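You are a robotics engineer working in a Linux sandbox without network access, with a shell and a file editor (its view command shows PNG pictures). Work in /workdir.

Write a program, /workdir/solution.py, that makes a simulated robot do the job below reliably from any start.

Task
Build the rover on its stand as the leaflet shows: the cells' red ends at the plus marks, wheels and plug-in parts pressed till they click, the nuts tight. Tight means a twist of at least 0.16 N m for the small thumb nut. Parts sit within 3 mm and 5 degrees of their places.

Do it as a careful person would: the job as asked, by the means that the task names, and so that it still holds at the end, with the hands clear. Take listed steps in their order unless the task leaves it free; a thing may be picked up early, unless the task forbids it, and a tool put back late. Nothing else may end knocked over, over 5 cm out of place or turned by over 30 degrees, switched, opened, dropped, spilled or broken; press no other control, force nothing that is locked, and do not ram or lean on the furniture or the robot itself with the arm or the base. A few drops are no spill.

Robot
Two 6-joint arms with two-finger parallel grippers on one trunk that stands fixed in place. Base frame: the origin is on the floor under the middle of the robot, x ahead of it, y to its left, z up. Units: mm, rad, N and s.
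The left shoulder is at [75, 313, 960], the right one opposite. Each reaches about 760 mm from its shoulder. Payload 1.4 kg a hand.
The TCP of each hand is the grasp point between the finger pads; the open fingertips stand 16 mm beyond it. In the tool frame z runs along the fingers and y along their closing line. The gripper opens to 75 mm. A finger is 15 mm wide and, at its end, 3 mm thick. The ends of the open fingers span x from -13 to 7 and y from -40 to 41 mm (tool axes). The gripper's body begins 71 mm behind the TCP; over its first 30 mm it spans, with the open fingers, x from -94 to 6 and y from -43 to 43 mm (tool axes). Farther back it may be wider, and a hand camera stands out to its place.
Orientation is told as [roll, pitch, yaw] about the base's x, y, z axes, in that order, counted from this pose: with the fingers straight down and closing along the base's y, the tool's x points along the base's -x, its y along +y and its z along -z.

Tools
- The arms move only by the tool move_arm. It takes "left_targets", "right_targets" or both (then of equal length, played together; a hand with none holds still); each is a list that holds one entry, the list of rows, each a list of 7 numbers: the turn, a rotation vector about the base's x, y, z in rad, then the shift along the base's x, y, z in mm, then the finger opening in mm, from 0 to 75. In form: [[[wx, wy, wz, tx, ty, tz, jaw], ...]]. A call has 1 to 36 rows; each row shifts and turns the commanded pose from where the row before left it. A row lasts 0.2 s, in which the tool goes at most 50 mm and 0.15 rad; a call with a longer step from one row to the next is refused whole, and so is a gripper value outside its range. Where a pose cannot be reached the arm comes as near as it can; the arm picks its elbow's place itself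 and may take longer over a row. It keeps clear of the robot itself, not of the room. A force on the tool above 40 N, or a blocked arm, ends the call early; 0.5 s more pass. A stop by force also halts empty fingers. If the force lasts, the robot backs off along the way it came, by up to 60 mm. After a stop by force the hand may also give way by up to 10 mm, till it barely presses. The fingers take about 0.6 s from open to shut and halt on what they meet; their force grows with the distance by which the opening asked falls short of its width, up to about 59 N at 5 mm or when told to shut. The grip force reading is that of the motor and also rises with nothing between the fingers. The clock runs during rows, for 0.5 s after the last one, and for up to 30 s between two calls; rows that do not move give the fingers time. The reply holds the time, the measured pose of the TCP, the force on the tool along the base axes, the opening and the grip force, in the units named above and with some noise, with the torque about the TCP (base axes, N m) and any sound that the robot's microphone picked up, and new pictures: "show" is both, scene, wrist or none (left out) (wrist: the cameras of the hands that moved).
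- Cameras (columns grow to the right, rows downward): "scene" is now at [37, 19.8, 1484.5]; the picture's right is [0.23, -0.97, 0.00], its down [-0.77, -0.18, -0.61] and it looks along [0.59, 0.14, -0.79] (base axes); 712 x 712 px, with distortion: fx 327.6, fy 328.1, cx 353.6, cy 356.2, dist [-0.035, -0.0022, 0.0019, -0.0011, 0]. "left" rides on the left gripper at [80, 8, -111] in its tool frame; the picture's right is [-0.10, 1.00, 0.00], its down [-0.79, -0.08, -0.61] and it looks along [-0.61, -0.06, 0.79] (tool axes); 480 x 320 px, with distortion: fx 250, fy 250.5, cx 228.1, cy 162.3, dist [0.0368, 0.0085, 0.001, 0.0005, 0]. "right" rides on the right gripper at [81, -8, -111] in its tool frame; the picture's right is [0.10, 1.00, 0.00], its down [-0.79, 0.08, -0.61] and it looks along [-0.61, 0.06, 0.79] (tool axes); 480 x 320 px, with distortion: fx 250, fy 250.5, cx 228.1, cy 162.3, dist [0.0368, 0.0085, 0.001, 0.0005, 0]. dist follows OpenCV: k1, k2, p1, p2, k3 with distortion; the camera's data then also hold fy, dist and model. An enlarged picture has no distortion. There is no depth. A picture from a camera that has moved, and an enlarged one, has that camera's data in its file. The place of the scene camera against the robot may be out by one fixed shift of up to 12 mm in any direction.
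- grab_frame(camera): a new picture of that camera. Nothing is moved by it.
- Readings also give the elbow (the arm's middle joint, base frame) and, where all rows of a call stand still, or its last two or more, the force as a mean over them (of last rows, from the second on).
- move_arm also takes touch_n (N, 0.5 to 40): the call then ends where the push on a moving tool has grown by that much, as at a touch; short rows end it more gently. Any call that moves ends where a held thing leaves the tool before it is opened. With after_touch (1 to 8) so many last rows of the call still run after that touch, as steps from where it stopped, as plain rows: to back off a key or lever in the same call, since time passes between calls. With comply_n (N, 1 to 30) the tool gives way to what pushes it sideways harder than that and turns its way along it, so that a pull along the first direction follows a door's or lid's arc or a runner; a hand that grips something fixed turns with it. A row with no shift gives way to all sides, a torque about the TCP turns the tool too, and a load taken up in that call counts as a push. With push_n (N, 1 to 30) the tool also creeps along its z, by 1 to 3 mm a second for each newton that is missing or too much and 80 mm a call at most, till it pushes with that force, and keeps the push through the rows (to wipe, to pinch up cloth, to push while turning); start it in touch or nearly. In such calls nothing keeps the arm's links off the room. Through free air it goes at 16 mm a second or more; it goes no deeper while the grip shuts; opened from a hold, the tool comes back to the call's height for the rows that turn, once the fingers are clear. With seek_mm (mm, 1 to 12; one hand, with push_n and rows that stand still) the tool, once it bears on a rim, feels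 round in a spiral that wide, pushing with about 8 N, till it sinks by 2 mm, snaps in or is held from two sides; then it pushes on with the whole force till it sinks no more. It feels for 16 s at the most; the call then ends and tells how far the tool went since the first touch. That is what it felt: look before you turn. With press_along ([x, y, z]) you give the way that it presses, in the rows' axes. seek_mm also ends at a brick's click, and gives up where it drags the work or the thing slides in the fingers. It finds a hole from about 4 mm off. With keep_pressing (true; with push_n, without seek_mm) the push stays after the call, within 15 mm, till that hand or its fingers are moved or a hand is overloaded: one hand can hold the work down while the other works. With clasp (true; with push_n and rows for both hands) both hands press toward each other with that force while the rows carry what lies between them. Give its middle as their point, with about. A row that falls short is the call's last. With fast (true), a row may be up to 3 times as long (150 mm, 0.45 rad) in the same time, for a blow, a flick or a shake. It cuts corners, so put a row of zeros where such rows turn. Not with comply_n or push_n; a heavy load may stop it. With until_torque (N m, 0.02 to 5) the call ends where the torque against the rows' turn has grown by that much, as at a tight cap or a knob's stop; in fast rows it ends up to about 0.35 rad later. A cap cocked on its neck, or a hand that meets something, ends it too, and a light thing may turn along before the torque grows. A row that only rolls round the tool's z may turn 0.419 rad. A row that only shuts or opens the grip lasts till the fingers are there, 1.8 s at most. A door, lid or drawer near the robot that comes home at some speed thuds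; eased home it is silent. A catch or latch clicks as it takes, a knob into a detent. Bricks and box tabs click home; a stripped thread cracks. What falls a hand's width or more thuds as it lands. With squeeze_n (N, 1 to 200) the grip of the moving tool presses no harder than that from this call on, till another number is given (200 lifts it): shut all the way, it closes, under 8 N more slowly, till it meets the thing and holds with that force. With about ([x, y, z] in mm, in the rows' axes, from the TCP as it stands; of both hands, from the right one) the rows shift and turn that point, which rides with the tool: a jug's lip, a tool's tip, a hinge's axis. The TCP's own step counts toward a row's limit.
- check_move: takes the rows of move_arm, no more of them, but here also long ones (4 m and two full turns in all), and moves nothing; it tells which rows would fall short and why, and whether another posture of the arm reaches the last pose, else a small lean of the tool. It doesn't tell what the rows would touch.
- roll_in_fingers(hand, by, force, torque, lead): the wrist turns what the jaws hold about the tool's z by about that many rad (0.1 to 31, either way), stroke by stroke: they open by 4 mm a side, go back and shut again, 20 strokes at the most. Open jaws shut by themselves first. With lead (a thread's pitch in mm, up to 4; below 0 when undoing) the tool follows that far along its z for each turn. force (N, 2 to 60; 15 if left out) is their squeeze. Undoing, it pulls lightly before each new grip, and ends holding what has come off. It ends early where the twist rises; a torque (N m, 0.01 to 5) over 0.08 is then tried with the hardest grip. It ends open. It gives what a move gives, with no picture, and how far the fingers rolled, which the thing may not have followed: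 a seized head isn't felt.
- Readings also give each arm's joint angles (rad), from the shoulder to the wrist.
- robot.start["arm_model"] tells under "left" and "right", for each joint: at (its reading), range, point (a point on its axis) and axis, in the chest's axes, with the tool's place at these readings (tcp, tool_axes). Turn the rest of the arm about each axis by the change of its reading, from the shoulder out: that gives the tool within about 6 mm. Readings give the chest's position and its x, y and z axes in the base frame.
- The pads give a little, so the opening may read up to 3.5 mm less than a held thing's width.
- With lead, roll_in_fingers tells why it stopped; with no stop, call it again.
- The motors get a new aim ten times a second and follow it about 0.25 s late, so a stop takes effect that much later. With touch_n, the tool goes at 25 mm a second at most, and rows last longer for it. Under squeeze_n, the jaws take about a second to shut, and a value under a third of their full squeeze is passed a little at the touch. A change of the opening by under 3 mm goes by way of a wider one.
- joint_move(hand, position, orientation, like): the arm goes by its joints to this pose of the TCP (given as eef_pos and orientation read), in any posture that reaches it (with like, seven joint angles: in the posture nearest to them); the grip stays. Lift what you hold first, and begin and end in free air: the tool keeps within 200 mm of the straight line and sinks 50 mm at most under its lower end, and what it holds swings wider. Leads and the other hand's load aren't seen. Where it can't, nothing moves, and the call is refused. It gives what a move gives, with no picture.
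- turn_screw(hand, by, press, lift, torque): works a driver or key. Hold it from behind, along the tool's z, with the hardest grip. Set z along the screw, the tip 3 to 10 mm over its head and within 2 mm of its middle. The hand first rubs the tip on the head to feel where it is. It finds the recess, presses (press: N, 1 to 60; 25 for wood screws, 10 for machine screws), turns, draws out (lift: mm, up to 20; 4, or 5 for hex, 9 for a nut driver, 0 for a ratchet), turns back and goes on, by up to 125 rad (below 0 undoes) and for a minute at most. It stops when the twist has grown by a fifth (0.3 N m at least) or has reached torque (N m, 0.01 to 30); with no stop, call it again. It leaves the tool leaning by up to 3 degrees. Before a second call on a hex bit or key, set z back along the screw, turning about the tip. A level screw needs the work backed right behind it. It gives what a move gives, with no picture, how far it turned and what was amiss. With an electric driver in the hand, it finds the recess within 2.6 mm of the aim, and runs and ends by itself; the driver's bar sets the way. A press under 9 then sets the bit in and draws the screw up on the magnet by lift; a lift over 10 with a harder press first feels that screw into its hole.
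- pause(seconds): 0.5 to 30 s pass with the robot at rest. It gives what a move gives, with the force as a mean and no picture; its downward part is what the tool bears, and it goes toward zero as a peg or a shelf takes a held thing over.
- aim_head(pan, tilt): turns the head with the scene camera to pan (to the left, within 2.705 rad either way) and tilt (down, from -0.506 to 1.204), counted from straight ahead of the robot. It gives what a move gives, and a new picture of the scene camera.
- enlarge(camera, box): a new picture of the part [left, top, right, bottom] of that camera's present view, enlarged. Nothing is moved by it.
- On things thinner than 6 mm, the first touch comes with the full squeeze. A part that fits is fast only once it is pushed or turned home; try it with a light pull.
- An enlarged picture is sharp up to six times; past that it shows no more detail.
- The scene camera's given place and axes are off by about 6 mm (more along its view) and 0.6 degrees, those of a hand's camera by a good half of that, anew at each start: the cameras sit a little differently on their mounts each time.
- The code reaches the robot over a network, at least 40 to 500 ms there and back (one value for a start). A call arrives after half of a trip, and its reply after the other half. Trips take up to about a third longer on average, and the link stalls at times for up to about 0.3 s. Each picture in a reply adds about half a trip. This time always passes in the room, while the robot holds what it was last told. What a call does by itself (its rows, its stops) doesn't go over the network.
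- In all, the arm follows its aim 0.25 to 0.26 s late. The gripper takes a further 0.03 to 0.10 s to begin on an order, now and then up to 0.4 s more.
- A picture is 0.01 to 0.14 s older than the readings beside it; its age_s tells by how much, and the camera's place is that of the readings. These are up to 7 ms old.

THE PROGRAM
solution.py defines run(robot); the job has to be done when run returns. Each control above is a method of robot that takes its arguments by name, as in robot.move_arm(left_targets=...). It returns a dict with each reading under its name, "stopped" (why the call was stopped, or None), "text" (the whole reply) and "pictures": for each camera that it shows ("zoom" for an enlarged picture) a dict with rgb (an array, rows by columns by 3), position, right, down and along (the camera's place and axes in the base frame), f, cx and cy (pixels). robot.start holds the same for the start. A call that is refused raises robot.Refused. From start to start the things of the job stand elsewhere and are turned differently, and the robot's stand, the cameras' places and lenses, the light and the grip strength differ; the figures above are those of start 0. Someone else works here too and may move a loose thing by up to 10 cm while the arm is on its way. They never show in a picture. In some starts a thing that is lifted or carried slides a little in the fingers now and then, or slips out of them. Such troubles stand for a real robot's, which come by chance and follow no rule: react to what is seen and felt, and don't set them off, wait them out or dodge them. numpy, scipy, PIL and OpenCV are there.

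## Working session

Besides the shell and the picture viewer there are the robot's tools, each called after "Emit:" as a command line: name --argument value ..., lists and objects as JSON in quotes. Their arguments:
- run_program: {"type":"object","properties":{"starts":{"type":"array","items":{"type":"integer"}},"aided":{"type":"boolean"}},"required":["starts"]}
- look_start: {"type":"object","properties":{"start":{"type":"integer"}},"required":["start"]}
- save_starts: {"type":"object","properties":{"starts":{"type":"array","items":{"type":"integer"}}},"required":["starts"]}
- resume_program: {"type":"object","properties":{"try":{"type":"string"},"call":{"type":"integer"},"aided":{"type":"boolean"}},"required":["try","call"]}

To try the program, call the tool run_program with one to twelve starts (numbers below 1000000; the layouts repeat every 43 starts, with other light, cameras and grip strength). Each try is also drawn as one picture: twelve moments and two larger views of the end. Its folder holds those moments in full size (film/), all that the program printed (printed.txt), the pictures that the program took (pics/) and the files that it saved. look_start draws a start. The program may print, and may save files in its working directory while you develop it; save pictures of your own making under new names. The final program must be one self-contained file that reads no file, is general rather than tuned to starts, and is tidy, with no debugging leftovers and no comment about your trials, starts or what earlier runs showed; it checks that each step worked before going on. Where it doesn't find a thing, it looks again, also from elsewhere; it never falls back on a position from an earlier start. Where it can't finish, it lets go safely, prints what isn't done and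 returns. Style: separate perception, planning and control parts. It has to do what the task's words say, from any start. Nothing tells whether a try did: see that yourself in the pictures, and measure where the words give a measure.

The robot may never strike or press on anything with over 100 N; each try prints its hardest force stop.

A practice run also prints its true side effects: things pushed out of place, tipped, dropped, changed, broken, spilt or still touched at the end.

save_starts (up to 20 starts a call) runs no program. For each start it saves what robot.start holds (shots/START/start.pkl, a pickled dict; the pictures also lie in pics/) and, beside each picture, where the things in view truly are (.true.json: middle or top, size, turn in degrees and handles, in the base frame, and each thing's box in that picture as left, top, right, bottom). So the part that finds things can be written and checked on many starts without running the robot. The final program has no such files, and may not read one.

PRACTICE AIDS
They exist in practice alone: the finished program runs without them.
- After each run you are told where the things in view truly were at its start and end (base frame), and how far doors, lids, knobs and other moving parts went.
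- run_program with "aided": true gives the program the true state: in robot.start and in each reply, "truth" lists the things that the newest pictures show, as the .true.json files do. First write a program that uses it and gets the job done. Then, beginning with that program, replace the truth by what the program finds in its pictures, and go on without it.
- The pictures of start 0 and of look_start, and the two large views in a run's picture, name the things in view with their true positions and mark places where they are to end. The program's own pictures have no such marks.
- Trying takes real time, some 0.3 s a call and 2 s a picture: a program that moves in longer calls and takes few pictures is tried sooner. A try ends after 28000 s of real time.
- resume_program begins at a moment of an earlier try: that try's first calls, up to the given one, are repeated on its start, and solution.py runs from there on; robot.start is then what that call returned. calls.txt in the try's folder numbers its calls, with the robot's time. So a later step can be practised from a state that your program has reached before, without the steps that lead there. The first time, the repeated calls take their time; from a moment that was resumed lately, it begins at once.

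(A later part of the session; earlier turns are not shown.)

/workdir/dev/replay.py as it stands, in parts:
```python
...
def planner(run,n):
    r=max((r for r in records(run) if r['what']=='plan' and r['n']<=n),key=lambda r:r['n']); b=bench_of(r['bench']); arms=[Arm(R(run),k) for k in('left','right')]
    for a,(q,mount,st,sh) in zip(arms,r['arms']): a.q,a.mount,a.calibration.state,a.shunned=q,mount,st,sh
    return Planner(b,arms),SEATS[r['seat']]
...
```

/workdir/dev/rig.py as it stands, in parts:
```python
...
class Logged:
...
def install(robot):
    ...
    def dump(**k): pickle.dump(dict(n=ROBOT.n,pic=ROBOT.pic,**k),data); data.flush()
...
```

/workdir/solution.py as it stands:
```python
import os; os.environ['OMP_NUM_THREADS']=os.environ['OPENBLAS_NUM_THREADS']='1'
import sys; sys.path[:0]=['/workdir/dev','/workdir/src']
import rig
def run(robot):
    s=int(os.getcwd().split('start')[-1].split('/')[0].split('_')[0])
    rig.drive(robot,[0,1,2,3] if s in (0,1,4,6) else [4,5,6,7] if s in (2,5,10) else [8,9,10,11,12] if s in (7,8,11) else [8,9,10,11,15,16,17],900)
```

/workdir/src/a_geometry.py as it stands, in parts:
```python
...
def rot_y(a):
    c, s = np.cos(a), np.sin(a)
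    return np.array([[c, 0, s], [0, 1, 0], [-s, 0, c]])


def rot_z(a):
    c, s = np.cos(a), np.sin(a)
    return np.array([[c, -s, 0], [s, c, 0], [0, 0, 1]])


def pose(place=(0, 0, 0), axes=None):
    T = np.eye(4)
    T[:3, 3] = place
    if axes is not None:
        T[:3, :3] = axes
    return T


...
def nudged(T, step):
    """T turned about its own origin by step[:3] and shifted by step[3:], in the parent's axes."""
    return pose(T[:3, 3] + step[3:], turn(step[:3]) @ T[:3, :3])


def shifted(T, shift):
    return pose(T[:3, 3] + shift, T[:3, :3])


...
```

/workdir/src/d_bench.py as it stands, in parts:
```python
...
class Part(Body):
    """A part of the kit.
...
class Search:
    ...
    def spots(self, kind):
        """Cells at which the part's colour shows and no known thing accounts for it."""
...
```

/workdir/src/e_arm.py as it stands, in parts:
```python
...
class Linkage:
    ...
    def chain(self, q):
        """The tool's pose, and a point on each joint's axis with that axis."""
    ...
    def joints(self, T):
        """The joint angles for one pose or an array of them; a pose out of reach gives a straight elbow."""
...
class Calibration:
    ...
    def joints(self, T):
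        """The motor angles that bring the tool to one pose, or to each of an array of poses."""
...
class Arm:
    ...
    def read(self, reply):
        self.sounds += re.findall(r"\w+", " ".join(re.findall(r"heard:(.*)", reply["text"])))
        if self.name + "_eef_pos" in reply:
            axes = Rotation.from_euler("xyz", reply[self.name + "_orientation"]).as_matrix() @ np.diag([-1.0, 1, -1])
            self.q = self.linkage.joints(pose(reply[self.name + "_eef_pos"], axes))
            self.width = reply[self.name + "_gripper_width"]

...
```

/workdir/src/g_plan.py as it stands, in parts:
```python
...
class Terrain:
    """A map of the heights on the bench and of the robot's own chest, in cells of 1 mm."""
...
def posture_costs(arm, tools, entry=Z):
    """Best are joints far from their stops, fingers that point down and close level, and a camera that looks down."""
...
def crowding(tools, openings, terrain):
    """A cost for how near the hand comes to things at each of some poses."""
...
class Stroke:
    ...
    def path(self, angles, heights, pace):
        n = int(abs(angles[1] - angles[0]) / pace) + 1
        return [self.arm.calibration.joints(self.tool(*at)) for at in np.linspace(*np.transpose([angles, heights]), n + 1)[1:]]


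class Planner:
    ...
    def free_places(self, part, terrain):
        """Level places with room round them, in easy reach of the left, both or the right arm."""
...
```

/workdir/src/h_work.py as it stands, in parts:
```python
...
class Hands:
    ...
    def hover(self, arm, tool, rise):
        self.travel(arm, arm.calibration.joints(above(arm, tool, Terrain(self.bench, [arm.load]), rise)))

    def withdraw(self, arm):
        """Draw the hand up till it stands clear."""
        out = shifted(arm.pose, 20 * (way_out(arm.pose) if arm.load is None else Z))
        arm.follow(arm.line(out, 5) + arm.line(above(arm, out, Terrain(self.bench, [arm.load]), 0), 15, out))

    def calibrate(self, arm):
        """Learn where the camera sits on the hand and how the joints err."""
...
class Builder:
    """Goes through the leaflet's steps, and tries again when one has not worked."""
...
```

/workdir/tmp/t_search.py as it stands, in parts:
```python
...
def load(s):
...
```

```bash
cd /workdir; cat src/c_vision.py
```

```text
from b_models import *


# ======================================================================
# Perception: fitting the edges of known shapes to pictures
# ======================================================================

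class View:
    """An undistorted picture with the place that the robot reports for its camera."""

    def __init__(self, picture):
        rgb = np.ascontiguousarray(picture["rgb"])
        self.f, self.centre = picture["f"], np.array([picture["cx"], picture["cy"]], float)
        if "dist" in picture:
            lens = np.array([[self.f, 0, picture["cx"]], [0, picture["fy"], picture["cy"]], [0, 0, 1]])
            ideal = lens.copy()
            ideal[1, 1] = self.f
            rgb = cv2.undistort(rgb, lens, np.asarray(picture["dist"], float), None, ideal)
        self.image = rgb
        self.size = np.array(rgb.shape[1::-1])
        u, _, v = np.linalg.svd(np.c_[picture["right"], picture["down"], picture["along"]])
        self.reported = pose(picture["position"], u @ v)
        self.blurs = {}

    @classmethod
    def joined(cls, pictures, wide):
        """One view made of several enlargements of a wide view, all brought to its exposure."""
        views = [cls(p) for p in pictures]
        whole = views[0]
        low = np.min([v.rays((0, 0))[:2] for v in views], axis=0) * whole.f
        high = np.max([v.rays(v.size - 1)[:2] for v in views], axis=0) * whole.f
        size = (high - low).astype(int)
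        image = np.zeros((size[1], size[0], 3), np.uint8)
        for v in views:
            scale = whole.f / v.f
            grid = np.stack(np.meshgrid(*(np.linspace(20, n - 20, 30) for n in v.size)), axis=-1)
            gain = np.median((wide.colours(wide.pixels(v.rays(grid)), 1.2) + 1) / (v.colours(grid, 6.0) + 1), axis=(0, 1))
            cv2.warpAffine(cv2.transform(v.image, np.diag(gain)), np.c_[scale * np.eye(2), -low - scale * v.centre], tuple(size), image,
                           borderMode=cv2.BORDER_TRANSPARENT)
        whole.image, whole.size, whole.centre = image, size, -low
        return whole

    def pixels(self, points):
        return self.f * points[..., :2] / np.maximum(points[..., 2:], 1.0) + self.centre

    def rays(self, pixels):
        flat = (np.asarray(pixels, float) - self.centre) / self.f
        return np.concatenate([flat, np.ones(flat.shape[:-1] + (1,))], axis=-1)

    def holds(self, pixels, margin=0):
        return np.all((pixels >= margin) & (pixels <= self.size - 1 - margin), axis=-1)

    def colours(self, pixels, blur=0.0):
        """The picture's colours at an array of pixels of shape (rows, columns, 2)."""
        if blur not in self.blurs:
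            self.blurs[blur] = cv2.GaussianBlur(self.image, (0, 0), blur) if blur else self.image
        return cv2.remap(self.blurs[blur], pixels.astype(np.float32), None, cv2.INTER_LINEAR,
                         borderMode=cv2.BORDER_REPLICATE).astype(np.float32)


class Body:
    """A shape at a pose: in the world, or in the camera's frame if it rides with the camera.

    spread is the covariance of (turn, shift) in which a fit may move it; None keeps it fixed.
    A body with weight 0 only hides others. Bodies with a leader move along with that one.
    """

    def __init__(self, shape, at, spread=None, riding=False, weight=1.0, leader=None):
        self.shape, self.pose, self.spread = shape, at, spread
        self.riding, self.weight, self.leader = riding, weight, leader
        self.support, self.count, self.doubt = 0.0, 0, spread

    def seen_from(self, camera):
        return self.pose if self.riding else inverse(camera) @ self.pose


def spread(turns, shifts, axes=None):
    """A covariance of (turn, shift) from deviations in degrees and mm along the given axes."""
    deviation = np.r_[np.radians(np.broadcast_to(turns, 3)), np.broadcast_to(shifts, 3)]
    frame = np.kron(np.eye(2), np.eye(3) if axes is None else axes[:3, :3])
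    return frame @ np.diag(np.maximum(deviation, 1e-5) ** 2) @ frame.T


def entries(rays, normals, offsets):
    """Where rays from the origin enter a convex solid, infinite for those that miss it, and by which face."""
    slope = rays @ normals.T + 1e-12
    reach = offsets / slope
    entry = np.where(slope < 0, reach, -np.inf)
    face = entry.argmax(axis=1)
    entry = entry[np.arange(len(rays)), face]
    return np.where((entry < np.where(slope > 0, reach, np.inf).min(axis=1)) & (entry > 0), entry, np.inf), face


def first_faces(view, T, shape, pixels, depth=None):
    """For each pixel the face of a shape that its ray meets first and before depth, or -1; lowers depth."""
    depth = np.full(len(pixels), np.inf) if depth is None else depth
    rays, faces = view.rays(pixels), np.full(len(pixels), -1)
    points = apply(T, shape.points)
    corners = view.pixels(points)
    starts = [a for a, _ in shape.point_ranges]
    low, high = np.minimum.reduceat(corners, starts), np.maximum.reduceat(corners, starts)
    behind = np.minimum.reduceat(points[:, 2], starts) < 1
    low[behind], high[behind] = -np.inf, np.inf
    normals = shape.planes[:, :3] @ T[:3, :3].T
    offsets = normals @ T[:3, 3] - shape.planes[:, 3]
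    u, v = pixels.T
    for k in np.flatnonzero(np.all((high >= pixels.min(axis=0)) & (low <= pixels.max(axis=0)), axis=1)):
        near = np.flatnonzero((u >= low[k, 0]) & (u <= high[k, 0]) & (v >= low[k, 1]) & (v <= high[k, 1]))
        if len(near):
            a, b = shape.face_ranges[k]
            entry, face = entries(rays[near], normals[a:b], offsets[a:b])
            hit = entry < depth[near]
            depth[near[hit]], faces[near[hit]] = entry[hit], face[hit] + a
    return faces


def cast(view, camera, bodies, pixels):
    """For each pixel: the depth and colour of the first surface that its ray meets, and whether it shines."""
    depth, colour, shiny = np.full(len(pixels), np.inf), np.full((len(pixels), 3), np.nan), np.zeros(len(pixels), bool)
    for body in bodies if len(pixels) else ():
        shape, T = body.shape, body.seen_from(camera)
        faces = first_faces(view, T, shape, pixels, depth)
        hit = faces >= 0
        upward = shape.planes[faces[hit], :3] @ T[:3, :3].T @ camera[2, :3]
        colour[hit] = shape.colours[faces[hit]] * (0.62 + 0.38 * np.clip(upward, -0.3, 1))[:, None]
        shiny[hit] = shape.shiny[faces[hit]]
    return depth, colour, shiny


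class Outline:
    """Points on the visible edges of some bodies, with the colours expected on both sides."""

    def __init__(self, view, camera, bodies, step, side):
        found = [self.on_edges(view, camera, body, i, step) for i, body in enumerate(bodies) if body.weight]
        self.body, self.ends, self.share, self.local, self.pixel, self.normal, depth = map(np.concatenate, zip(*found))
        offset = self.normal * side
        met, colour, shiny = cast(view, camera, bodies, np.vstack([self.pixel, self.pixel - offset, self.pixel + offset]))
        met, colour, shiny = met.reshape(3, -1), colour.reshape(3, -1, 3), shiny.reshape(3, -1)
        self.before, self.after, self.shiny = colour[1], colour[2], shiny[1] | shiny[2]
        contrast = np.linalg.norm(self.after - self.before, axis=1) / np.linalg.norm(self.after + self.before + 30, axis=1)
        self.keep((met[0] > depth - 0.2) & (np.nan_to_num(contrast) > 0.09))

    def keep(self, chosen):
        for name, values in vars(self).items():
            setattr(self, name, values[chosen])

    @staticmethod
    def on_edges(view, camera, body, index, step):
        shape, T = body.shape, body.seen_from(camera)
        points = apply(T, shape.points)
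        front = (shape.planes[:, :3] @ inverse(T)[:3, 3] + shape.planes[:, 3] > 0)[shape.sides]
        ends = shape.edges[(front[:, 0] != front[:, 1]) | (front[:, 0] & shape.sharp)]
        ends = ends[points[ends, 2].min(axis=1) > 15]
        corners = view.pixels(points)[ends]
        inside = np.all((corners.max(axis=1) > 0) & (corners.min(axis=1) < view.size), axis=1)
        ends, corners = ends[inside], corners[inside]
        along = corners[:, 1] - corners[:, 0]
        lengths = np.minimum(np.linalg.norm(along, axis=1), 2000)
        total = np.cumsum(lengths)
        marks = np.arange(step / 2, total[-1] if len(total) else 0, step)
        edge = np.searchsorted(total, marks)
        share = 1 - (total[edge] - marks) / lengths[edge]
        local = shape.points[ends[edge, 0]] * (1 - share[:, None]) + shape.points[ends[edge, 1]] * share[:, None]
        seen = apply(T, local)
        pixel = view.pixels(seen)
        good = view.holds(pixel, 3)
        normal = unit(along[edge] @ [[0, 1], [-1, 0]])
        return [v[good] for v in (np.full(len(edge), index), ends[edge], share, local, pixel, normal, seen[:, 2])]

    def light(self, view):
        """Scale the expected colours to the picture's brightness and cast."""
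        seen = view.colours(np.stack([self.pixel - 3 * self.normal, self.pixel + 3 * self.normal]), 1.0)
        gain = (seen.mean(axis=(0, 1)) + 5) / (np.mean(self.before + self.after, axis=0) / 2 + 5)
        gain = np.clip(gain / gain.mean(), 0.9, 1.1) * gain.mean()
        self.before, self.after = self.before * gain, self.after * gain

    def likeness(self, before, after):
        """From 0 to 1: how well colour steps, an array for each point, match the expected ones."""
        wanted = (self.after - self.before)[:, None]
        step = after - before
        size = np.linalg.norm(step, axis=2) + 1e-3
        agreement = np.sum(step * unit(wanted), axis=2) / size
        agreement = np.where(self.shiny[:, None], np.maximum(agreement, 0.75), np.maximum(agreement, 0))
        strength = size / (size + 0.25 * np.linalg.norm(wanted, axis=2) + 3)
        miss = 0
        for seen, expected in ((before, self.before), (after, self.after)):
            ratio = np.log((seen + 20) / (expected[:, None] + 20))
            level = ratio.mean(axis=2, keepdims=True)
            miss = miss + np.sum((ratio - level) ** 2, axis=2) / 0.3 + level[..., 0] ** 2 / 1.2
        return agreement ** 2 * strength / (1 + miss * np.where(self.shiny, 0.3, 1.0)[:, None])

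    def search(self, view, reach, blur):
        """For each point the three likeliest edges along its normal: their offsets and likeness."""
        pace = blur / 2 if blur > 1 else 0.5
        n = int(np.ceil(reach / pace)) + 4
        offsets = np.arange(-n, n + 1) * pace
        line = self.pixel[:, None] + offsets[:, None] * self.normal[:, None]
        tangent = (self.normal @ [[0, 1], [-1, 0]])[:, None] * max(1.2, blur)
        profile = sum(view.colours(line + k * tangent, blur) for k in (-1, 0, 1)) / 3
        slope = np.linalg.norm(profile[:, 4:-2] - profile[:, 2:-4], axis=2)
        left, middle, right = slope[:, :-2], slope[:, 1:-1], slope[:, 2:]
        peak = (middle > left) & (middle >= right) & view.holds(line[:, 4:-4], 2)
        score = self.likeness(profile[:, 1:-7], profile[:, 7:-1]) * peak
        place = offsets[4:-4] + pace * np.where(peak, 0.5 * (left - right) / np.minimum(left - 2 * middle + right, -1e-6), 0)
        best = np.argsort(-score, axis=1)[:, :3]
        return np.take_along_axis(place, best, 1), np.take_along_axis(score, best, 1)

    def best_shift(self, view, reach, chosen=slice(None)):
        """The shift in pixels that lays the chosen points best on the picture's edges, and how well."""
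        pace = max(1.5, reach / 14)
        grid = np.arange(-reach, reach + 0.1, pace)
        shifts = np.stack(np.meshgrid(grid, grid), axis=-1).reshape(-1, 2)
        shifts = shifts[np.linalg.norm(shifts, axis=1) <= reach * 1.1]
        part = object.__new__(Outline)
        vars(part).update(vars(self))
        part.keep(chosen)
        part.keep(slice(None, None, 1 + len(part.pixel) // 250))
        if not len(part.pixel):
            return np.zeros(2), 0.0
        at, across = part.pixel[:, None] + shifts, part.normal[:, None] * max(1.5, pace * 0.8)
        blur = round(pace * 0.5, 1)
        score = part.likeness(view.colours(at - across, blur), view.colours(at + across, blur)).mean(axis=0)
        best = np.argmax(score * (1 - 0.1 * np.sum(shifts ** 2, axis=1) / reach ** 2))
        return shifts[best], score[best]


class Fit:
    """Moves a camera and the loose bodies before it until their edges lie on those of the views."""

    EDGE_NOISE = 0.8

    def __init__(self, views, camera, camera_spread, bodies):
        self.views, self.bodies = views, bodies
        self.eye = Body(None, camera, camera_spread)
        self.free = [b for b in [self.eye] + bodies if b.spread is not None]
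        self.priors = [(b.pose, np.linalg.inv(b.spread)) for b in self.free]
        self.outlines = []

    @property
    def camera(self):
        return self.eye.pose

    def slide(self, reach, body=None):
        """Coarse search: turn the camera, or shift one body, to the best place within reach pixels."""
        view = self.views[0]
        outline = Outline(view, self.camera, self.bodies, 6, 2)
        moving = [i for i, b in enumerate(self.bodies) if (body in (b, b.leader) if body else not b.riding)]
        if len(outline.pixel) < 5:
            return self
        outline.light(view)
        du, dv = outline.best_shift(view, reach, np.isin(outline.body, moving))[0] / view.f
        if body is None:
            self.eye.pose = self.camera @ pose(axes=turn([dv, -du, 0]))
        else:
            shift = np.array([du, dv, 0]) * body.seen_from(self.camera)[2, 3]
            self.move(body, np.r_[0, 0, 0, shift if body.riding else self.camera[:3, :3] @ shift])
        return self

    def move(self, body, step):
        origin = body.pose[:3, 3]
        change = pose(origin + step[3:], turn(step[:3])) @ pose(-origin)
        for other in [self.eye] + self.bodies:
            if body in (other, other.leader):
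                other.pose = change @ other.pose

    def refine(self, reaches=(12, 6, 3, 2)):
        for reach in reaches:
            blur = 2.0 if reach > 10 else 1.2 if reach > 5 else 0.6
            self.outlines = []
            for view in self.views:
                outline = Outline(view, self.camera, self.bodies, 5 if reach < 5 else 8, 1 + blur)
                if len(outline.pixel) >= 5:
                    outline.light(view)
                    outline.offsets, outline.scores = outline.search(view, reach + 1, blur)
                    self.outlines.append((view, outline))
            if not self.outlines:
                break
            for scale in np.geomspace(reach * 0.7, max(reach * 0.2, 0.7), 4):
                self.descend(scale)
        self.judge()
        return self

    def residuals(self, view, outline, scale):
        """For each point: how far it lies from its edge, its weight, and its place before the camera."""
        frames = np.array([b.seen_from(self.camera) for b in self.bodies])[outline.body]
        seen = np.einsum("nij,nj->ni", frames[:, :3, :3], outline.local) + frames[:, :3, 3]
        moved = np.sum((view.pixels(seen) - outline.pixel) * outline.normal, axis=1)
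        gaps = outline.offsets - moved[:, None]
        weights = outline.scores / (1 + (gaps / scale) ** 2) ** 2
        best = weights.argmax(axis=1)[:, None]
        return np.take_along_axis(gaps, best, 1)[:, 0], np.take_along_axis(weights, best, 1)[:, 0], seen

    def descend(self, scale):
        size = 6 * len(self.free)
        matrix, vector = np.zeros((size, size)), np.zeros(size)
        for view, outline in self.outlines:
            gap, weight, seen = self.residuals(view, outline, scale)
            weight = weight * np.array([b.weight for b in self.bodies])[outline.body] / max(self.EDGE_NOISE, scale) ** 2
            slope = np.c_[outline.normal, -np.sum(outline.normal * seen[:, :2], axis=1) / seen[:, 2]] * view.f / seen[:, 2:]
            world, world_slope = apply(self.camera, seen), slope @ self.camera[:3, :3].T
            jacobian = np.zeros((len(gap), size))
            for k, free in enumerate(self.free):
                if free is self.eye:
                    moves, sign = [not b.riding for b in self.bodies], -1
                else:
                    moves, sign = [free in (b, b.leader) for b in self.bodies], 1
                rows = np.array(moves)[outline.body]
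                point, g = (seen[rows], slope[rows]) if free.riding else (world[rows], world_slope[rows])
                jacobian[rows, 6 * k:6 * k + 6] = sign * np.c_[np.cross(point - free.pose[:3, 3], g), g]
            matrix += jacobian.T @ (jacobian * weight[:, None])
            vector += jacobian.T @ (gap * weight)
        for k, (free, (expected, firmness)) in enumerate(zip(self.free, self.priors)):
            block = slice(6 * k, 6 * k + 6)
            matrix[block, block] += firmness
            vector[block] += firmness @ difference(expected, free.pose)
        doubt = np.linalg.inv(matrix)
        step = doubt @ vector
        for k, free in enumerate(self.free):
            block = slice(6 * k, 6 * k + 6)
            self.move(free, step[block])
            free.doubt = doubt[block, block]

    def judge(self):
        """Tell each body how many edge points it showed and what share of them the pictures bear out."""
        owners, hits = [np.zeros(0, int)], [np.zeros(0, bool)]
        for view, outline in self.outlines:
            gap, weight, _ = self.residuals(view, outline, 2.0)
            owners.append(outline.body)
            hits.append((np.abs(gap) < 1.2 + view.f / 1500) & (weight > 0.1))
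        owners, hits = np.concatenate(owners), np.concatenate(hits)
        for index, body in enumerate(self.bodies):
            own = hits[owners == index]
            body.count, body.support = len(own), own.sum() / (len(own) + 2)
        fixed = hits[~np.array([b.riding for b in self.bodies], bool)[owners]]
        self.eye.count, self.eye.support = len(fixed), fixed.sum() / (len(fixed) + 2)
```

```bash
cd /workdir; cat > dev/exp3.py <<'EOF'
import os; os.environ['OMP_NUM_THREADS']=os.environ['OPENBLAS_NUM_THREADS']='1'
import sys,traceback,pickle; sys.path[:0]=['/workdir/dev','/workdir/src']
from rig import *
import rig
def run(robot):
    robot=install(robot); out=[]
    try:
        b=Builder(robot); bench=b.bench; rng=np.random.default_rng(1)
        terrain=Terrain(bench); spots=b.planner.free_places(Part(WHEEL,np.eye(4)),terrain)
        for arm,spot in ((b.arms[1],spots[2]),):
            b.hands.calibrate(arm)
            print(arm.name,spot)
            for yaw,tilt,roll in ((0,0.1,0),(0.3,0.55,1.2),(-1.2,0.5,0.0)):
                tool=pose(spot+14*Z,rot_z(yaw)@rot_y(np.pi-tilt)@rot_z(roll))
                print('cost',posture_costs(arm,tool[None]),crowding(tool[None],np.array([5.]),terrain))
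                arm.jaw=0; b.hands.hover(arm,tool,30); arm.go(shifted(tool,4*Z),6)
                aim=arm.linkage.tool(arm.aim); rec=[]
                steps=[np.zeros(6)]+[np.r_[0,0,0,0,0,-6]]*4+[np.r_[rng.normal(0,0.012,3),rng.normal(0,3,2),-2.5] for _ in range(9)]
                for st in steps+[-sum(steps)]:
                    rows=[[*map(float,st/2),0]]*2+[[0]*7]*3
                    r=robot.move_arm(**{arm.name+'_targets':[rows]},show='none'); arm.read(r); aim=nudged(aim,st)
                    rec.append((arm.linkage.joints(aim),arm.q,r[arm.name+'_wrist_force'],r[arm.name+'_moment'],r.get(arm.name+'_mean force'),r['stopped']))
                out.append((arm.linkage,rec)); b.hands.withdraw(arm)
        print(r['text'])
    except Exception: print(traceback.format_exc()[-600:])
    pickle.dump(out,open('stiff.pkl','wb'))
EOF
cp dev/exp3.py solution.py
```

```text
(no output)
```

Emit:
run_program --starts '[7]'

```text
start 7: the program ran to its end; ended at 153 s after 73 calls; force stops 1, the hardest at 41 N; side effects: none; picture: runs/017_start7/film.png
truly, at the start (base frame, mm): gear motor middle [515.0, 165.0, 762.0], turned -90.0 degrees; gear motor middle [380.0, -194.0, 762.0], turned -88.0 degrees; spacer middle [613.0, 241.0, 764.0], turned -91.0 degrees; spacer middle [619.0, 280.0, 764.0], turned -24.0 degrees; spacer middle [600.0, 150.0, 764.0], turned -90.0 degrees; rover deck middle [562.0, -298.0, 769.0], turned -90.0 degrees; rover cell middle [381.0, 270.0, 759.0], turned -90.0 degrees; rover cell middle [436.0, 270.0, 759.0], turned -90.0 degrees; ball caster middle [637.0, 203.0, 763.0], turned -176.0 degrees; line sensor middle [445.0, 145.0, 760.0], turned -90.0 degrees; drive wheel middle [519.0, 280.0, 778.0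], turned -180.0 degrees; drive wheel middle [396.0, -320.0, 778.0], turned -180.0 degrees; small thumb nut middle [450.0, -165.0, 756.0], turned -90.0 degrees; small thumb nut middle [450.0, -225.0, 756.0], turned -90.0 degrees; small thumb nut middle [450.0, -285.0, 756.0], turned -90.0 degrees; control module middle [507.0, -175.0, 760.0], turned -90.0 degrees
truly, at the end (base frame, mm): gear motor middle [515.0, 165.0, 762.0], turned -90.0 degrees; gear motor middle [380.0, -194.0, 762.0], turned -88.0 degrees; spacer middle [613.0, 241.0, 764.0], turned -91.0 degrees; spacer middle [619.0, 280.0, 764.0], turned -24.0 degrees; spacer middle [600.0, 150.0, 764.0], turned -90.0 degrees; rover deck middle [562.0, -298.0, 769.0], turned -90.0 degrees; rover cell middle [381.0, 270.0, 759.0], turned -90.0 degrees; rover cell middle [436.0, 270.0, 759.0], turned -90.0 degrees; ball caster middle [637.0, 203.0, 763.0], turned -176.0 degrees; line sensor middle [445.0, 145.0, 760.0], turned -90.0 degrees; drive wheel middle [519.0, 280.0, 778.0], turned -180.0 degrees; drive wheel middle [396.0, -320.0, 778.0], turned -180.0 degrees; small thumb nut middle [450.0, -165.0, 756.0], turned -90.0 degrees; small thumb nut middle [450.0, -225.0, 756.0], turned -90.0 degrees; small thumb nut middle [450.0, -285.0, 756.0], turned -90.0 degrees; control module middle [507.0, -175.0, 760.0], turned -90.0 degrees
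right [365.33044351 -72.96792725 744.68109131]
cost [0.00749375] [inf]
cost [1.85313196] [inf]
cost [0.77068124] [inf]
t: 150.2
left_eef_pos: [229.1, 479.3, 1020.1]
left_orientation: [0.003, 0.0, 0.0]
left_wrist_force: [0.0, -0.4, 0.6]
left_mean force: [-0.34, 0.38, 0.06]
left_moment: [0.02, -0.03, 0.01]
left_gripper_width: 75.2
left_grasp_force: 0.1
left_joint angles: [-0.698, 0.031, 0.0, 1.634, 1.473, 1.573, -0.698]
left_elbow: [82.6, 317.7, 1224.1]
right_eef_pos: [357.5, -82.7, 758.1]
right_orientation: [-0.098, -0.538, -1.067]
right_wrist_force: [0.4, 0.5, 1.2]
right_mean force: [0.09, 0.46, 0.16]
right_moment: [-0.05, 0.01, -0.02]
right_gripper_width: 0.0
right_grasp_force: 0.1
right_joint angles: [0.744, 0.796, 0.0, 1.653, 0.941, 2.061, 1.901]
right_elbow: [213.6, -159.5, 1143.8]
right joints allow a turn about the tool's z of: [0.0, -4.014]
chest position: [-0.3, 0.2, 960.0]
chest axes: [[1.0, 0.0, 0.0], [0.0, 1.0, 0.0], [0.0, 0.0, 1.0]]
head pan, tilt: [0.002, 1.0]
stops so far: 1, the hardest at 41 N
```

```bash
cd /workdir; cat > tmp/stiff.py <<'EOF'
import sys,pickle; sys.path[:0]=['/workdir/dev','/workdir/src']
from h_work import *
np.set_printoptions(precision=2,suppress=True,linewidth=170)
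out=pickle.load(open('runs/017_start7/stiff.pkl','rb'))
D=[];T=[]
for L,rec in out:
    d=[];t=[]
    for aim,q,F,M,Fm,stop in rec:
        if stop: print('stop',stop[:60]); break
        TT,p,a=L.chain(q); F=np.array(Fm); M=np.array(M)
        tau=np.sum(a*(np.cross((TT[:3,3]-p)/1000,F)+M),axis=1)
        d.append(aim-q); t.append(tau); print((aim-q)*1000,tau,F)
    d=np.array(d);t=np.array(t); D.append(d-d.mean(0));T.append(t-t.mean(0))
    print('K',-(D[-1]*T[-1]).sum(0)/(D[-1]**2).sum(0))
D=np.vstack(D);T=np.vstack(T)
K=-(D*T).sum(0)/(D**2).sum(0); print(K, (T+K*D).std(0), T.std(0))
EOF
python3 tmp/stiff.py
```

```text
[ 0.48  6.69  3.46 -5.54 -0.33  1.17] [ 0.01 -0.1  -0.02  0.05 -0.03 -0.02] [-0.02 -0.06  0.39]
[  0.48  19.02   5.98 -20.39  -0.33   1.17] [ 0.04 -1.49 -0.51  0.31 -0.1   0.  ] [-0.67 -0.29  4.64]
[  0.82  33.19   8.51 -37.07  -0.32   1.51] [ 0.08 -2.47 -0.57  0.71 -0.17  0.01] [-1.98 -1.01  8.11]
[ -0.1   45.69  13.53 -56.5   -1.6    0.51] [-0.12 -3.07 -0.41  1.19 -0.07 -0.09] [-2.81 -2.36 10.77]
[ -0.11  59.8   15.54 -73.43  -1.08   1.48] [-0.14 -4.13 -0.91  1.3  -0.11 -0.1 ] [-2.78 -2.41 13.82]
[  5.31  62.8   22.25 -80.53  -7.94   7.15] [-0.74 -4.87 -1.69  1.02  0.13 -0.16] [-0.61 -2.93 15.15]
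[  6.16  67.83  23.76 -93.16  -5.01  12.17] [-0.55 -5.26 -1.86  1.1   0.06 -0.13] [-0.86 -2.47 16.4 ]
[  2.27  73.21  26.31 -97.5   -7.95  15.22] [-0.52 -5.63 -1.81  1.33  0.02 -0.13] [-1.6  -2.83 17.85]
[   2.87   77.25   32.99 -104.13  -10.42   15.78] [-0.59 -6.49 -2.64  1.    0.01 -0.14] [-0.4  -2.31 19.47]
[  -2.35   78.93   43.12 -115.57   12.79    2.21] [-0.15 -6.55 -2.77  0.97 -0.25 -0.08] [-0.69 -1.09 19.65]
[   1.49   92.11   27.27 -104.35   27.85   12.38] [-0.36 -6.59 -2.    1.62 -0.17 -0.15] [-2.57 -3.14 21.16]
[  -1.66   90.67   38.09 -145.62   22.97   10.2 ] [-0.17 -6.61 -1.67  1.95 -0.24 -0.14] [-3.74 -3.29 21.86]
[  -1.41   98.61   35.04 -150.64   30.56   22.57] [-0.23 -7.61 -2.61  1.61 -0.37 -0.13] [-2.38 -2.61 23.86]
[   5.42  102.56   40.6  -155.23   40.99   18.36] [-0.57 -8.34 -3.23  1.43 -0.25 -0.17] [-1.16 -2.9  25.49]
[ 2.23 10.03  0.7  -8.69  7.45  7.66] [-0.19  0.29  0.63  0.43  0.08 -0.05] [-0.98 -1.31  0.21]
K [73.81 83.79 75.88  9.12  6.98  5.79]
[ 1.71  6.2   2.75 -3.02 -2.76  0.16] [-0.05 -0.21 -0.13 -0.06  0.05 -0.03] [ 0.1  -0.17  0.62]
[  0.17  13.97   3.68 -11.66  -2.54   0.57] [-0.23 -1.   -0.14 -0.04  0.04 -0.02] [-0.87 -1.51  3.89]
[  0.36  37.08   4.13 -35.2   -2.45   0.73] [-0.28 -2.91  0.31  0.22 -0.09 -0.03] [-5.22 -4.76 12.56]
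[ -0.38  59.78   3.69 -57.56  -2.8    0.08] [-0.55 -4.68  0.54  0.36 -0.12 -0.01] [-8.41 -7.94 20.19]
[ -0.15  83.61   0.61 -76.3   -2.27   0.57] [-0.58 -6.39  0.96  0.57 -0.19 -0.07] [-12.28 -10.92  27.99]
[  9.53  96.64 -14.35 -70.61  10.5   13.58] [-0.89 -7.02  1.9   1.   -0.21 -0.19] [-15.23 -14.34  32.29]
stop stopped in row 3 (right hand): the force on the tool passed 
K [48.83 75.92 95.13 11.63 12.04 12.04]
[ 1.68 11.5  -2.39 -0.48  2.62  4.28] [-0.03 -0.06 -0.02  0.04 -0.01 -0.01] [ 0.07 -0.03  0.26]
[  1.45  24.08  -1.93 -10.38   1.85   3.77] [ 0.02 -1.36 -0.42  0.36  0.11 -0.08] [-0.56 -0.43  4.35]
[  2.06  36.72   1.53 -25.61   1.62   3.83] [ 0.05 -2.08 -0.58  0.57  0.14 -0.03] [-1.3  -0.62  6.68]
[  0.44  50.29   4.55 -43.22  -0.14   2.67] [ 0.11 -2.78 -0.8   0.76  0.19 -0.08] [-1.63 -0.69  8.92]
[ -1.77  63.03   6.96 -58.59  -8.22  11.34] [ 0.13 -3.93 -0.83  1.3   0.27 -0.16] [-3.1  -1.74 13.09]
[ -1.6   59.    21.39 -85.37 -20.35   7.22] [ 0.12 -3.91 -0.92  1.22  0.3  -0.14] [-2.76 -1.53 12.79]
[ -1.94  60.5   25.32 -86.32 -38.95   2.84] [ 0.04 -4.34 -1.16  1.28  0.47 -0.15] [-2.32 -1.52 13.96]
[  -1.07   64.1    25.73 -103.84  -42.63    6.36] [ 0.   -4.38 -1.    1.5   0.51 -0.16] [-2.67 -1.85 14.33]
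[  -6.62   72.83   18.08 -112.98  -40.95   19.16] [ 0.55 -5.28 -1.47  1.55  0.44 -0.19] [-3.41 -0.67 16.67]
[  -8.81   80.46   13.75 -120.04  -36.71   20.47] [ 0.67 -5.29 -1.14  1.85  0.34 -0.23] [-4.61 -1.12 17.23]
[  -1.41   79.85   26.   -136.02  -38.55   20.07] [ 0.5  -6.24 -2.1   1.51  0.5  -0.14] [-2.75 -0.21 18.9 ]
[  -2.55   83.39   19.51 -156.84  -53.79   27.5 ] [ 0.32 -5.69 -1.22  2.    0.63 -0.25] [-4.05 -2.09 18.47]
[  -3.22   84.8    26.67 -163.73  -65.36   17.68] [ 0.54 -6.56 -2.37  1.47  0.65 -0.12] [-2.33  0.28 19.62]
[  -5.96   90.83   25.02 -168.61  -66.62   16.99] [ 0.41 -6.64 -1.79  2.02  0.75 -0.18] [-3.82 -1.33 20.91]
[ -3.05   1.09   6.77 -19.86 -16.41  -2.71] [ 0.1  -0.09 -0.13 -0.04 -0.01  0.02] [0.09 0.46 0.16]
K [61.39 78.2  50.13 10.77  9.08  7.06]
[62.28 80.2  67.77 10.15  8.49  6.95] [0.17 0.35 0.4  0.24 0.09 0.04] [0.25 2.4  0.87 0.55 0.18 0.07]
```

```bash
cd /workdir; head -75 runs/016_start6/log.txt | cut -c1-220
```

```text
11 found caster [491.3 117.4 755.4] 0.29 True 1.53
11 found spacer [615.3 294.6 767.8] 1.00 True 1.34
11 found spacer [599.2 196.5 767.7] 1.00 True 1.33
11 found spacer [659.3 309.0 749.8] -0.00 True 1.10
11 === surveyed t 4 cpu 14 real 69
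14   look r <3.4 -2.5 -2.1 | -9.9 3.1 -4.5> 0.86 1021
17   look r <0.8 -0.2 0.2 | -2.4 -1.0 -3.5> 0.88 847
19   look r <-0.4 0.3 -0.0 | 1.5 -1.9 1.3> 0.84 1256
23   look l <-0.3 1.1 -2.3 | 3.4 4.6 6.2> 0.85 951
26   look l <-0.4 -0.1 0.0 | -1.2 -0.7 0.5> 0.79 714
28   look l <0.3 0.2 0.0 | -1.2 0.9 -0.4> 0.83 1204
28 === prepared t 53 cpu 20 real 134
28 carry rear cell left cost 0.9 w18 +12 +8 (14, 0, 37, 0.31) (17, 9, 37, 0.32) from [436. 316. 763.]
33   look l <-0.4 0.0 0.1 | -0.6 2.8 0.4> 0.70 722
33 locate cell <-0.7 0.0 -0.0 | 0.4 -0.1 -0.2> True [np.float64(0.77)] 245
36   look l <-0.0 -0.0 -0.1 | 0.2 -1.4 -0.3> 0.72 724
36 locate cell <-0.2 0.0 0.0 | -0.6 -0.0 -0.5> True [np.float64(0.77)] 257
37 down <0.1 -0.1 -0.2 | 0.1 -0.9 0.7>
38 shut 16.80 18 <-0.2 -0.1 -0.1 | 0.1 -0.9 -0.6> <-0.3 -0.0 0.1 | 0.0 -0.0 -1.3>
40   look l <-0.0 -0.0 0.1 | -0.1 0.9 0.2> 0.71 747
40 grasped <-0.0 0.0 0.0 | -0.2 -0.2 -0.1> 0.71 235
44   look l <0.1 -0.2 -0.0 | 0.9 -0.4 -1.0> 0.83 1873
44   slid? <0.1 0.0 -0.0 | 0.1 -0.0 -0.1> 0.57 <0.0 0.0 -0.1 | 0.1 -0.1 -0.2> 0.62
44 hold <0.0 -0.0 0.1 | -0.1 0.0 0.2> 0.62 240
47   look l <-0.0 0.1 -0.2 | -0.3 -0.4 -0.9> 0.86 2055
47   slid? <0.1 -0.0 0.1 | -0.0 0.0 -0.0> 0.60 <-0.3 0.0 0.2 | -0.3 1.0 1.4> 0.69
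47 hold <-0.1 -0.3 -0.3 | 0.6 -0.0 -1.6> 0.69 244
51 ready <0.0 0.2 0.1 | -0.9 0.6 -1.1>
   [52 move_arm {'touch_n': 16}] stopped in row 18 (left hand): touch
52 pushed 16 <-0.7 0.0 -0.1 | -1.4 -1.9 3.2>
53 felt <-0.6 -0.5 0.0 | 0.5 -0.5 2.7>
   [54 move_arm {'touch_n': 22}] stopped in row 21 (left hand): touch
54 pushed 22 <-0.5 -0.2 0.3 | -0.8 -1.4 0.5>
54 !! The cell has not gone in.
59   look FAILED l <-0.2 0.3 0.1 | 0.4 0.3 -2.3> 0.16 1926
59 !! rear cell: the left hand's camera does not make out the bench
   [63 move_arm {'touch_n': 5}] stopped in row 2 (left hand): touch
64 carry rear cell left cost 0.9 w18 +12 +8 (14, 0, 37, 0.31) (17, 9, 37, 0.32) from [381. 316. 763.]
   [67 move_arm ] heard: snap
69   look FAILED l <0.1 -0.4 -0.1 | 1.8 -0.6 1.7> 0.36 457
69 locate cell <0.2 -0.0 1.2 | -0.1 -0.2 -0.0> True [np.float64(0.02)] 238
69 !! rear cell: the cell is not where it was
80 found cell [424.1 330.6 762.5] -0.99 True 1.08
82   look l <-0.0 -0.2 0.0 | 1.2 -0.7 0.2> 0.73 319
84   look l <-0.1 -0.0 -0.2 | -0.1 -0.6 0.2> 0.55 121
86   look l <0.0 -0.3 0.0 | 0.2 -2.1 1.6> 0.60 294
89   look l <-0.5 0.3 -0.1 | -0.8 -2.3 -2.2> 0.63 143
91   look FAILED l <-0.1 -0.0 0.3 | 2.2 -0.3 0.7> 0.30 961
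94   look FAILED r <0.7 0.9 0.5 | -1.4 -3.2 -0.7> 0.15 782
96   look r <0.7 0.5 0.3 | -1.0 -1.7 4.4> 0.92 673
99   look r <0.7 -0.6 0.2 | -0.5 -4.3 -2.2> 0.86 558
102   look r <-0.2 0.2 0.1 | -1.3 0.3 0.2> 0.94 125
104   look r <0.3 0.2 0.2 | -0.7 -1.1 -0.5> 0.94 218
104 carry rear cell left cost 0.9 w18 +12 +8 (14, -2, 37, 0.31) (17, 9, 37, 0.32) from [424. 330. 762.]
   [108 move_arm ] heard: snap
110   look l <0.1 -0.1 -0.1 | 0.4 3.7 1.0> 0.57 629
110 locate cell <-0.1 0.0 -0.5 | -0.0 -0.8 0.0> True [np.float64(0.13)] 234
110 !! rear cell: the cell is not where it was
121 found cell [424.3 351.5 762.5] -0.99 True 0.93
123   look l <-0.1 -0.0 -0.0 | -0.1 -0.6 0.1> 0.53 116
125   look l <-0.1 0.1 0.1 | 1.2 -0.8 -0.8> 0.74 321
128   look l <-0.3 -0.0 -0.1 | -0.2 -0.6 -0.4> 0.61 138
131   look l <0.0 -0.2 0.2 | 0.0 0.6 0.8> 0.59 273
133   look FAILED l <0.0 -0.1 0.2 | 1.6 -0.1 -0.2> 0.29 965
136   look FAILED r <0.7 0.8 0.4 | -0.2 -1.9 1.6> 0.15 786
138   look r <0.2 0.5 0.3 | -0.0 0.4 1.2> 0.93 680
141   look r <0.3 -0.5 0.2 | 0.0 -2.5 -0.6> 0.85 589
144   look r <-0.2 0.1 0.1 | -0.2 -0.5 0.1> 0.71 127
146   look r <0.3 0.3 -0.1 | -0.7 -0.7 -0.6> 0.95 217
146 carry rear cell left cost 0.9 w18 +12 +8 (15, -2, 37, 0.31) (17, 9, 37, 0.32) from [424. 352. 762.]
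152   look FAILED l <0.1 0.2 -0.2 | -3.2 -0.8 1.1> 0.30 211
153 locate cell <7.5 -170.0 -2.2 | -16.2 25.6 -11.1> False [np.float64(0.08), np.float64(0.31), np.float64(0.21), np.float64(0.4)] 126
153 !! rear cell: the cell is not where it was
164 found cell [424.0 351.7 762.5] -0.99 True 0.95
166   look l <0.0 -0.0 -0.0 | 0.1 0.2 -0.0> 0.50 120
```

```bash
cd /workdir; grep -h -E "carry|ready|pushed|felt|heard" runs/016_start0/log.txt runs/016_start4/log.txt runs/016_start2/log.txt | cut -c1-200 | head -70
```

```text
28 carry rear cell left cost 2.3 w18 +12 +8 (7, 0, 59, 0.32) (12, -10, 57, 0.13) from [502. 338. 768.]
49 ready <0.0 -0.1 0.2 | -0.5 -0.0 -1.1>
   [50 move_arm {'touch_n': 16}] heard: snap | stopped in row 16 (left hand): touch
50 pushed 16 <-0.7 0.0 -0.1 | -0.7 -1.0 -0.7>
54 carry front cell left cost 0.9 w18 +12 +8 (14, 0, 37, 0.31) (17, 10, 37, 0.32) from [447. 339. 768.]
78 ready <-0.0 0.2 -0.2 | -1.0 -0.0 -0.6>
   [79 move_arm {'touch_n': 16}] heard: snap | stopped in row 21 (left hand): touch
79 pushed 16 <-0.4 -0.3 -0.1 | -0.4 -2.2 -2.1>
83 carry line sensor left cost 0.3 w14 +12 +8 (7, 0, 44, 0.32) (7, 0, 44, 0.3) from [508. 213. 759.]
104 ready <0.0 0.3 0.0 | -0.4 0.5 -0.0>
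   [105 move_arm {'touch_n': 14}] heard: snap | stopped in row 17 (left hand): touch
105 pushed 14 <-0.1 0.0 0.1 | -0.5 -0.2 1.1>
109 carry caster left cost 0.6 w27 +12 +8 (14, 0, 38, 0.3) (15, 0, 37, 0.32) from [379.  24. 749.]
115 carry caster right cost 1.7 w27 +12 +8 (40, -1, 86, 0.2) (30, 0, 22, 0.3) from [441. -10. 758.]
142 ready <-0.2 0.1 -0.2 | -0.5 -1.4 -0.2>
   [143 move_arm {'touch_n': 13}] heard: snap | stopped in row 18 (right hand): touch
143 pushed 13 <0.0 -0.7 -0.2 | 0.8 0.5 -1.5>
28 carry rear cell left cost 1.9 w18 +12 +6 (22, 0, 30, 0.28) (24, 9, 30, 0.28) from [393. 229. 762.]
44 carry rear cell left cost 1.9 w18 +12 +6 (22, 0, 30, 0.28) (24, 9, 30, 0.27) from [339. 228. 762.]
70 ready <-0.0 -0.2 -0.1 | 0.6 -0.1 0.6>
   [71 move_arm {'touch_n': 16}] heard: snap | stopped in row 19 (left hand): touch
71 pushed 16 <-0.5 -0.3 0.2 | 1.4 -0.2 -1.3>
84 carry front cell left cost 0.9 w18 +12 +8 (14, -2, 38, 0.3) (17, 9, 37, 0.3) from [393. 229. 762.]
110 ready <-0.1 -0.1 -0.1 | 0.7 0.4 0.8>
   [111 move_arm {'touch_n': 16}] heard: snap | stopped in row 20 (left hand): touch
111 pushed 16 <-0.5 -0.5 0.0 | 0.1 -1.3 0.8>
115 carry line sensor left cost 2.0 w46 +12 +8 (20, 14, 37, 0.31) (14, 0, 37, 0.32) from [290. 231. 743.]
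160 carry line sensor left cost 2.1 w46 +12 +8 (21, 16, 37, 0.29) (14, 0, 37, 0.32) from [290. 231. 744.]
184 ready <-0.1 -0.1 -0.2 | -0.1 -0.4 -0.5>
185 pushed 14 <0.2 0.2 -0.4 | -2.8 1.7 9.0>
186 felt <0.0 0.3 -0.1 | 0.7 -0.8 2.0>
   [187 move_arm {'touch_n': 20}] heard: snap | stopped in row 18 (left hand): touch
187 pushed 20 <-0.1 1.1 -0.4 | -1.4 -1.1 3.6>
28 carry left motor right cost 1.8 w25 +12 +8 (22, 0, 29, 0.15) (22, 0, 29, 0.3) from [457. 124. 771.]
53 ready <0.1 -0.2 0.2 | 0.5 1.8 0.6>
61 carry right motor right cost 0.0 w25 +12 +8 (0, 0, 52, 0.32) (0, 0, 52, 0.17) from [ 343. -249.  771.]
82 ready <0.0 -0.1 -0.2 | -0.2 -0.0 -0.0>
90 carry left wheel left cost 0.4 w56 +12 +8 (22, 0, 74, 0.28) (22, 0, 74, 0.13) from [462. 222. 787.]
113 ready <-0.1 -0.2 -0.1 | 0.4 0.2 0.5>
   [114 move_arm {'touch_n': 10}] heard: snap | stopped in row 11 (left hand): touch
114 pushed 10 <0.6 0.8 0.3 | 0.6 0.0 0.2>
118 carry right wheel right cost 0.0 w56 +12 +8 (0, 0, 52, 0.32) (0, 0, 52, 0.26) from [ 365. -356.  787.]
140 ready <-0.2 -0.2 0.0 | -0.2 -0.3 0.2>
   [141 move_arm {'touch_n': 10}] heard: snap | stopped in row 15 (right hand): touch
141 pushed 10 <-3.3 0.6 -0.3 | -0.8 2.3 2.7>
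```

```bash
cd /workdir; for r in 008_start0 008_start1 008_start4 008_start6 008_start7 008_start10 008_start11 012_start3 013_start3 014_start3; do f=runs/$r/log.txt; [ -f $f ] || f=runs/$r/printed.txt; echo "-- $r"; grep -h -E "carry|probe|felt|pushed|press" $f | grep -v "move_arm" | cut -c1-90 | awk '/carry/{n=$3" "$4; next} {print n": "$0}' | grep -v -E "spacer|motor|deck|nut" | head -14; done 2>&1 | head -90
```

```text
-- 008_start0
-- 008_start1
-- 008_start4
-- 008_start6
-- 008_start7
-- 008_start10
-- 008_start11
-- 012_start3
rear cell: 57 pushed 10 <-0.5 -0.1 0.2 | -0.0 -0.6 6.0> [2.3 -3.8 -0.1]
rear cell: 58 pushed 16 <-0.2 0.2 0.0 | -0.9 -1.0 0.1> [-0.4 0.0 -1.4]
front cell: 88 pushed 10 <-0.3 -0.2 0.1 | -0.8 -0.7 4.7> [0.9 -1.0 -1.7]
front cell: 89 pushed 16 <-0.2 -0.1 0.1 | -2.0 -1.7 -0.0> [1.0 -0.5 -1.3]
line sensor: 118 pushed 10 <0.3 0.0 0.0 | -0.3 -0.1 1.3> [0.5 -0.6 -1.7]
caster left: 150 pushed 10 <0.3 0.2 0.0 | -0.3 0.5 -45.9> [-2.7 4.4 0.3]
caster left: 151 pushed 16 <0.1 -0.0 0.0 | -0.3 -0.1 -45.8> [1.8 -1.9 -0.4]
caster left: 152 pushed 24 <0.1 -0.0 0.0 | -0.4 0.1 -46.0> [0.7 -0.7 -0.5]
left wheel: 242 pushed 10 <2.7 1.2 0.5 | -1.1 -0.8 1.9> [1.7 -1.5 0.0]
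right wheel: 275 pushed 10 <-4.0 1.0 -0.9 | -1.1 -0.1 0.2> [0.8 0.2 0.3]
-- 013_start3
-- 014_start3
beacon right: 818 pushed 10 <0.3 0.1 0.5 | -2.2 -1.2 3.6> [-0.8 -0.1 0.4]
beacon right: 819 pushed 16 <0.2 0.3 0.0 | -1.5 -0.9 -2.6> [0.2 -1.0 1.0]
distance sensor: 846 pushed 10 <-0.1 0.1 0.0 | -1.7 -1.6 5.5> [-1.4 -1.2 -0.5]
distance sensor: 847 pushed 16 <0.6 -0.2 0.2 | -1.5 0.7 -0.3> [0.3 1.4 -2.1]
control module: 877 pushed 10 <-0.1 0.2 0.2 | -1.2 0.9 0.7> [-3.6 -2.7 -1.4]
control module: 878 pushed 16 <0.1 -0.2 0.2 | -1.3 0.5 0.2> [-2.2 -2.2 -0.3]
```

```bash
cd /workdir; grep -n -m1 -B14 -A22 "out of reach" runs/016_start12/log.txt | cut -c1-330
```

```text
46-80 hold <0.2 0.5 0.1 | 0.1 -0.0 0.1> 0.94 161
47-84 ready <0.1 -0.1 -0.1 | 0.1 -0.3 1.3>
48-85 probe <-0.1 0.1 -0.0 | 0.5 -0.1 31.6> 39.50
49-88   look l <-0.0 -0.1 0.1 | -0.2 1.7 -0.1> 0.70 1737
50-88 hold <0.0 0.1 0.0 | 0.0 -0.0 0.1> 0.90 151
51-88 seen <0.3 -0.0 0.0 | 0.3 0.6 2.8>
52-92   look l <-0.2 -0.1 -0.1 | -0.2 -0.7 -1.6> 0.74 1770
53-92 left <-0.3 -0.5 0.0 | 0.2 0.6 0.1> 0.88 128
54-92 === left spacer OK t 139 cpu 36 real 428
55-92 carry right spacer left cost 1.1 w12 +12 +8 (22, 0, 74, 0.08) (22, 0, 74, 0.25) from [667. 296. 766.]
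56-98   look l <-0.3 -0.3 -0.4 | -2.1 0.2 1.7> 0.73 364
57-98 locate spacer <-0.1 -0.0 -0.0 | -0.1 -0.2 0.5> True [np.float64(0.9), np.float64(0.87)] 143
58-101   look l <-0.1 -0.2 -0.1 | -0.5 0.5 0.5> 0.76 307
59-101 locate spacer <-0.3 0.1 -0.0 | -0.0 -0.2 0.8> True [np.float64(0.87)] 162
60:   [106 move_arm ] left hand out of reach, approached as far as the arm can: row 7 (row 7: joint 6 at its end (1 is at the shoulder); short by 4.0 mm and 0.017 rad)
61-106 !! right spacer: the left arm was stopped: the pose is out of reach
62-107 carry right spacer left cost 1.2 w12 +12 +8 (22, 0, 74, 0.07) (22, 0, 74, 0.25) from [667. 296. 767.]
63-   [108 check_move ] left hand would fall short: row 6 (row 6: joint 6 at its end (1 is at the shoulder); short by 3.0 mm and 0.017 rad; no clear posture reaches the last pose from here; it does with the tool turned by [-0.209, -0.157, -0.017] rad about the base axes)
64-   [110 move_arm ] left hand out of reach, approached as far as the arm can: row 1 (row 1: joint 6 at its end (1 is at the shoulder); short by 4.0 mm and 0.035 rad)
65-110 !! right spacer: the left arm was stopped: the pose is out of reach
66-110 carry right spacer left cost 1.2 w12 +12 +8 (22, 0, 74, 0.07) (22, 0, 74, 0.25) from [667. 296. 767.]
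67-   [113 move_arm ] left hand out of reach, approached as far as the arm can: row 1 (row 1: joint 6 at its end (1 is at the shoulder); short by 5.0 mm and 0.035 rad)
68-113 !! right spacer: the left arm was stopped: the pose is out of reach
69-113 carry right spacer left cost 1.2 w12 +12 +8 (22, 0, 74, 0.07) (22, 0, 74, 0.25) from [667. 296. 767.]
70-   [116 move_arm ] left hand out of reach, approached as far as the arm can: row 1 (row 1: joint 6 at its end (1 is at the shoulder); short by 5.0 mm and 0.035 rad)
71-116 !! right spacer: the left arm was stopped: the pose is out of reach
72-116 carry right spacer left cost 1.2 w12 +12 +8 (22, 0, 74, 0.07) (22, 0, 74, 0.25) from [667. 296. 767.]
73-   [119 move_arm ] left hand out of reach, approached as far as the arm can: row 1 (row 1: joint 6 at its end (1 is at the shoulder); short by 4.0 mm and 0.035 rad)
74-119 !! right spacer: the left arm was stopped: the pose is out of reach
75-119 carry right spacer left cost 1.2 w12 +12 +8 (22, 0, 74, 0.07) (22, 0, 74, 0.25) from [667. 296. 767.]
76-   [122 move_arm ] left hand out of reach, approached as far as the arm can: row 1 (row 1: joint 6 at its end (1 is at the shoulder); short by 4.0 mm and 0.035 rad)
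77-122 !! right spacer: the left arm was stopped: the pose is out of reach
78-122 carry right spacer left cost 1.2 w12 +12 +8 (22, 0, 74, 0.07) (22, 0, 74, 0.25) from [667. 296. 767.]
79-   [125 move_arm ] left hand out of reach, approached as far as the arm can: row 1 (row 1: joint 6 at its end (1 is at the shoulder); short by 3.0 mm and 0.035 rad)
80-125 !! right spacer: the left arm was stopped: the pose is out of reach
81-125 carry right spacer left cost 1.2 w12 +12 +8 (22, 0, 74, 0.07) (22, 0, 74, 0.25) from [667. 296. 767.]
82-   [128 move_arm ] left hand out of reach, approached as far as the arm can: row 1 (row 1: joint 6 at its end (1 is at the shoulder); short by 4.0 mm and 0.035 rad)
```

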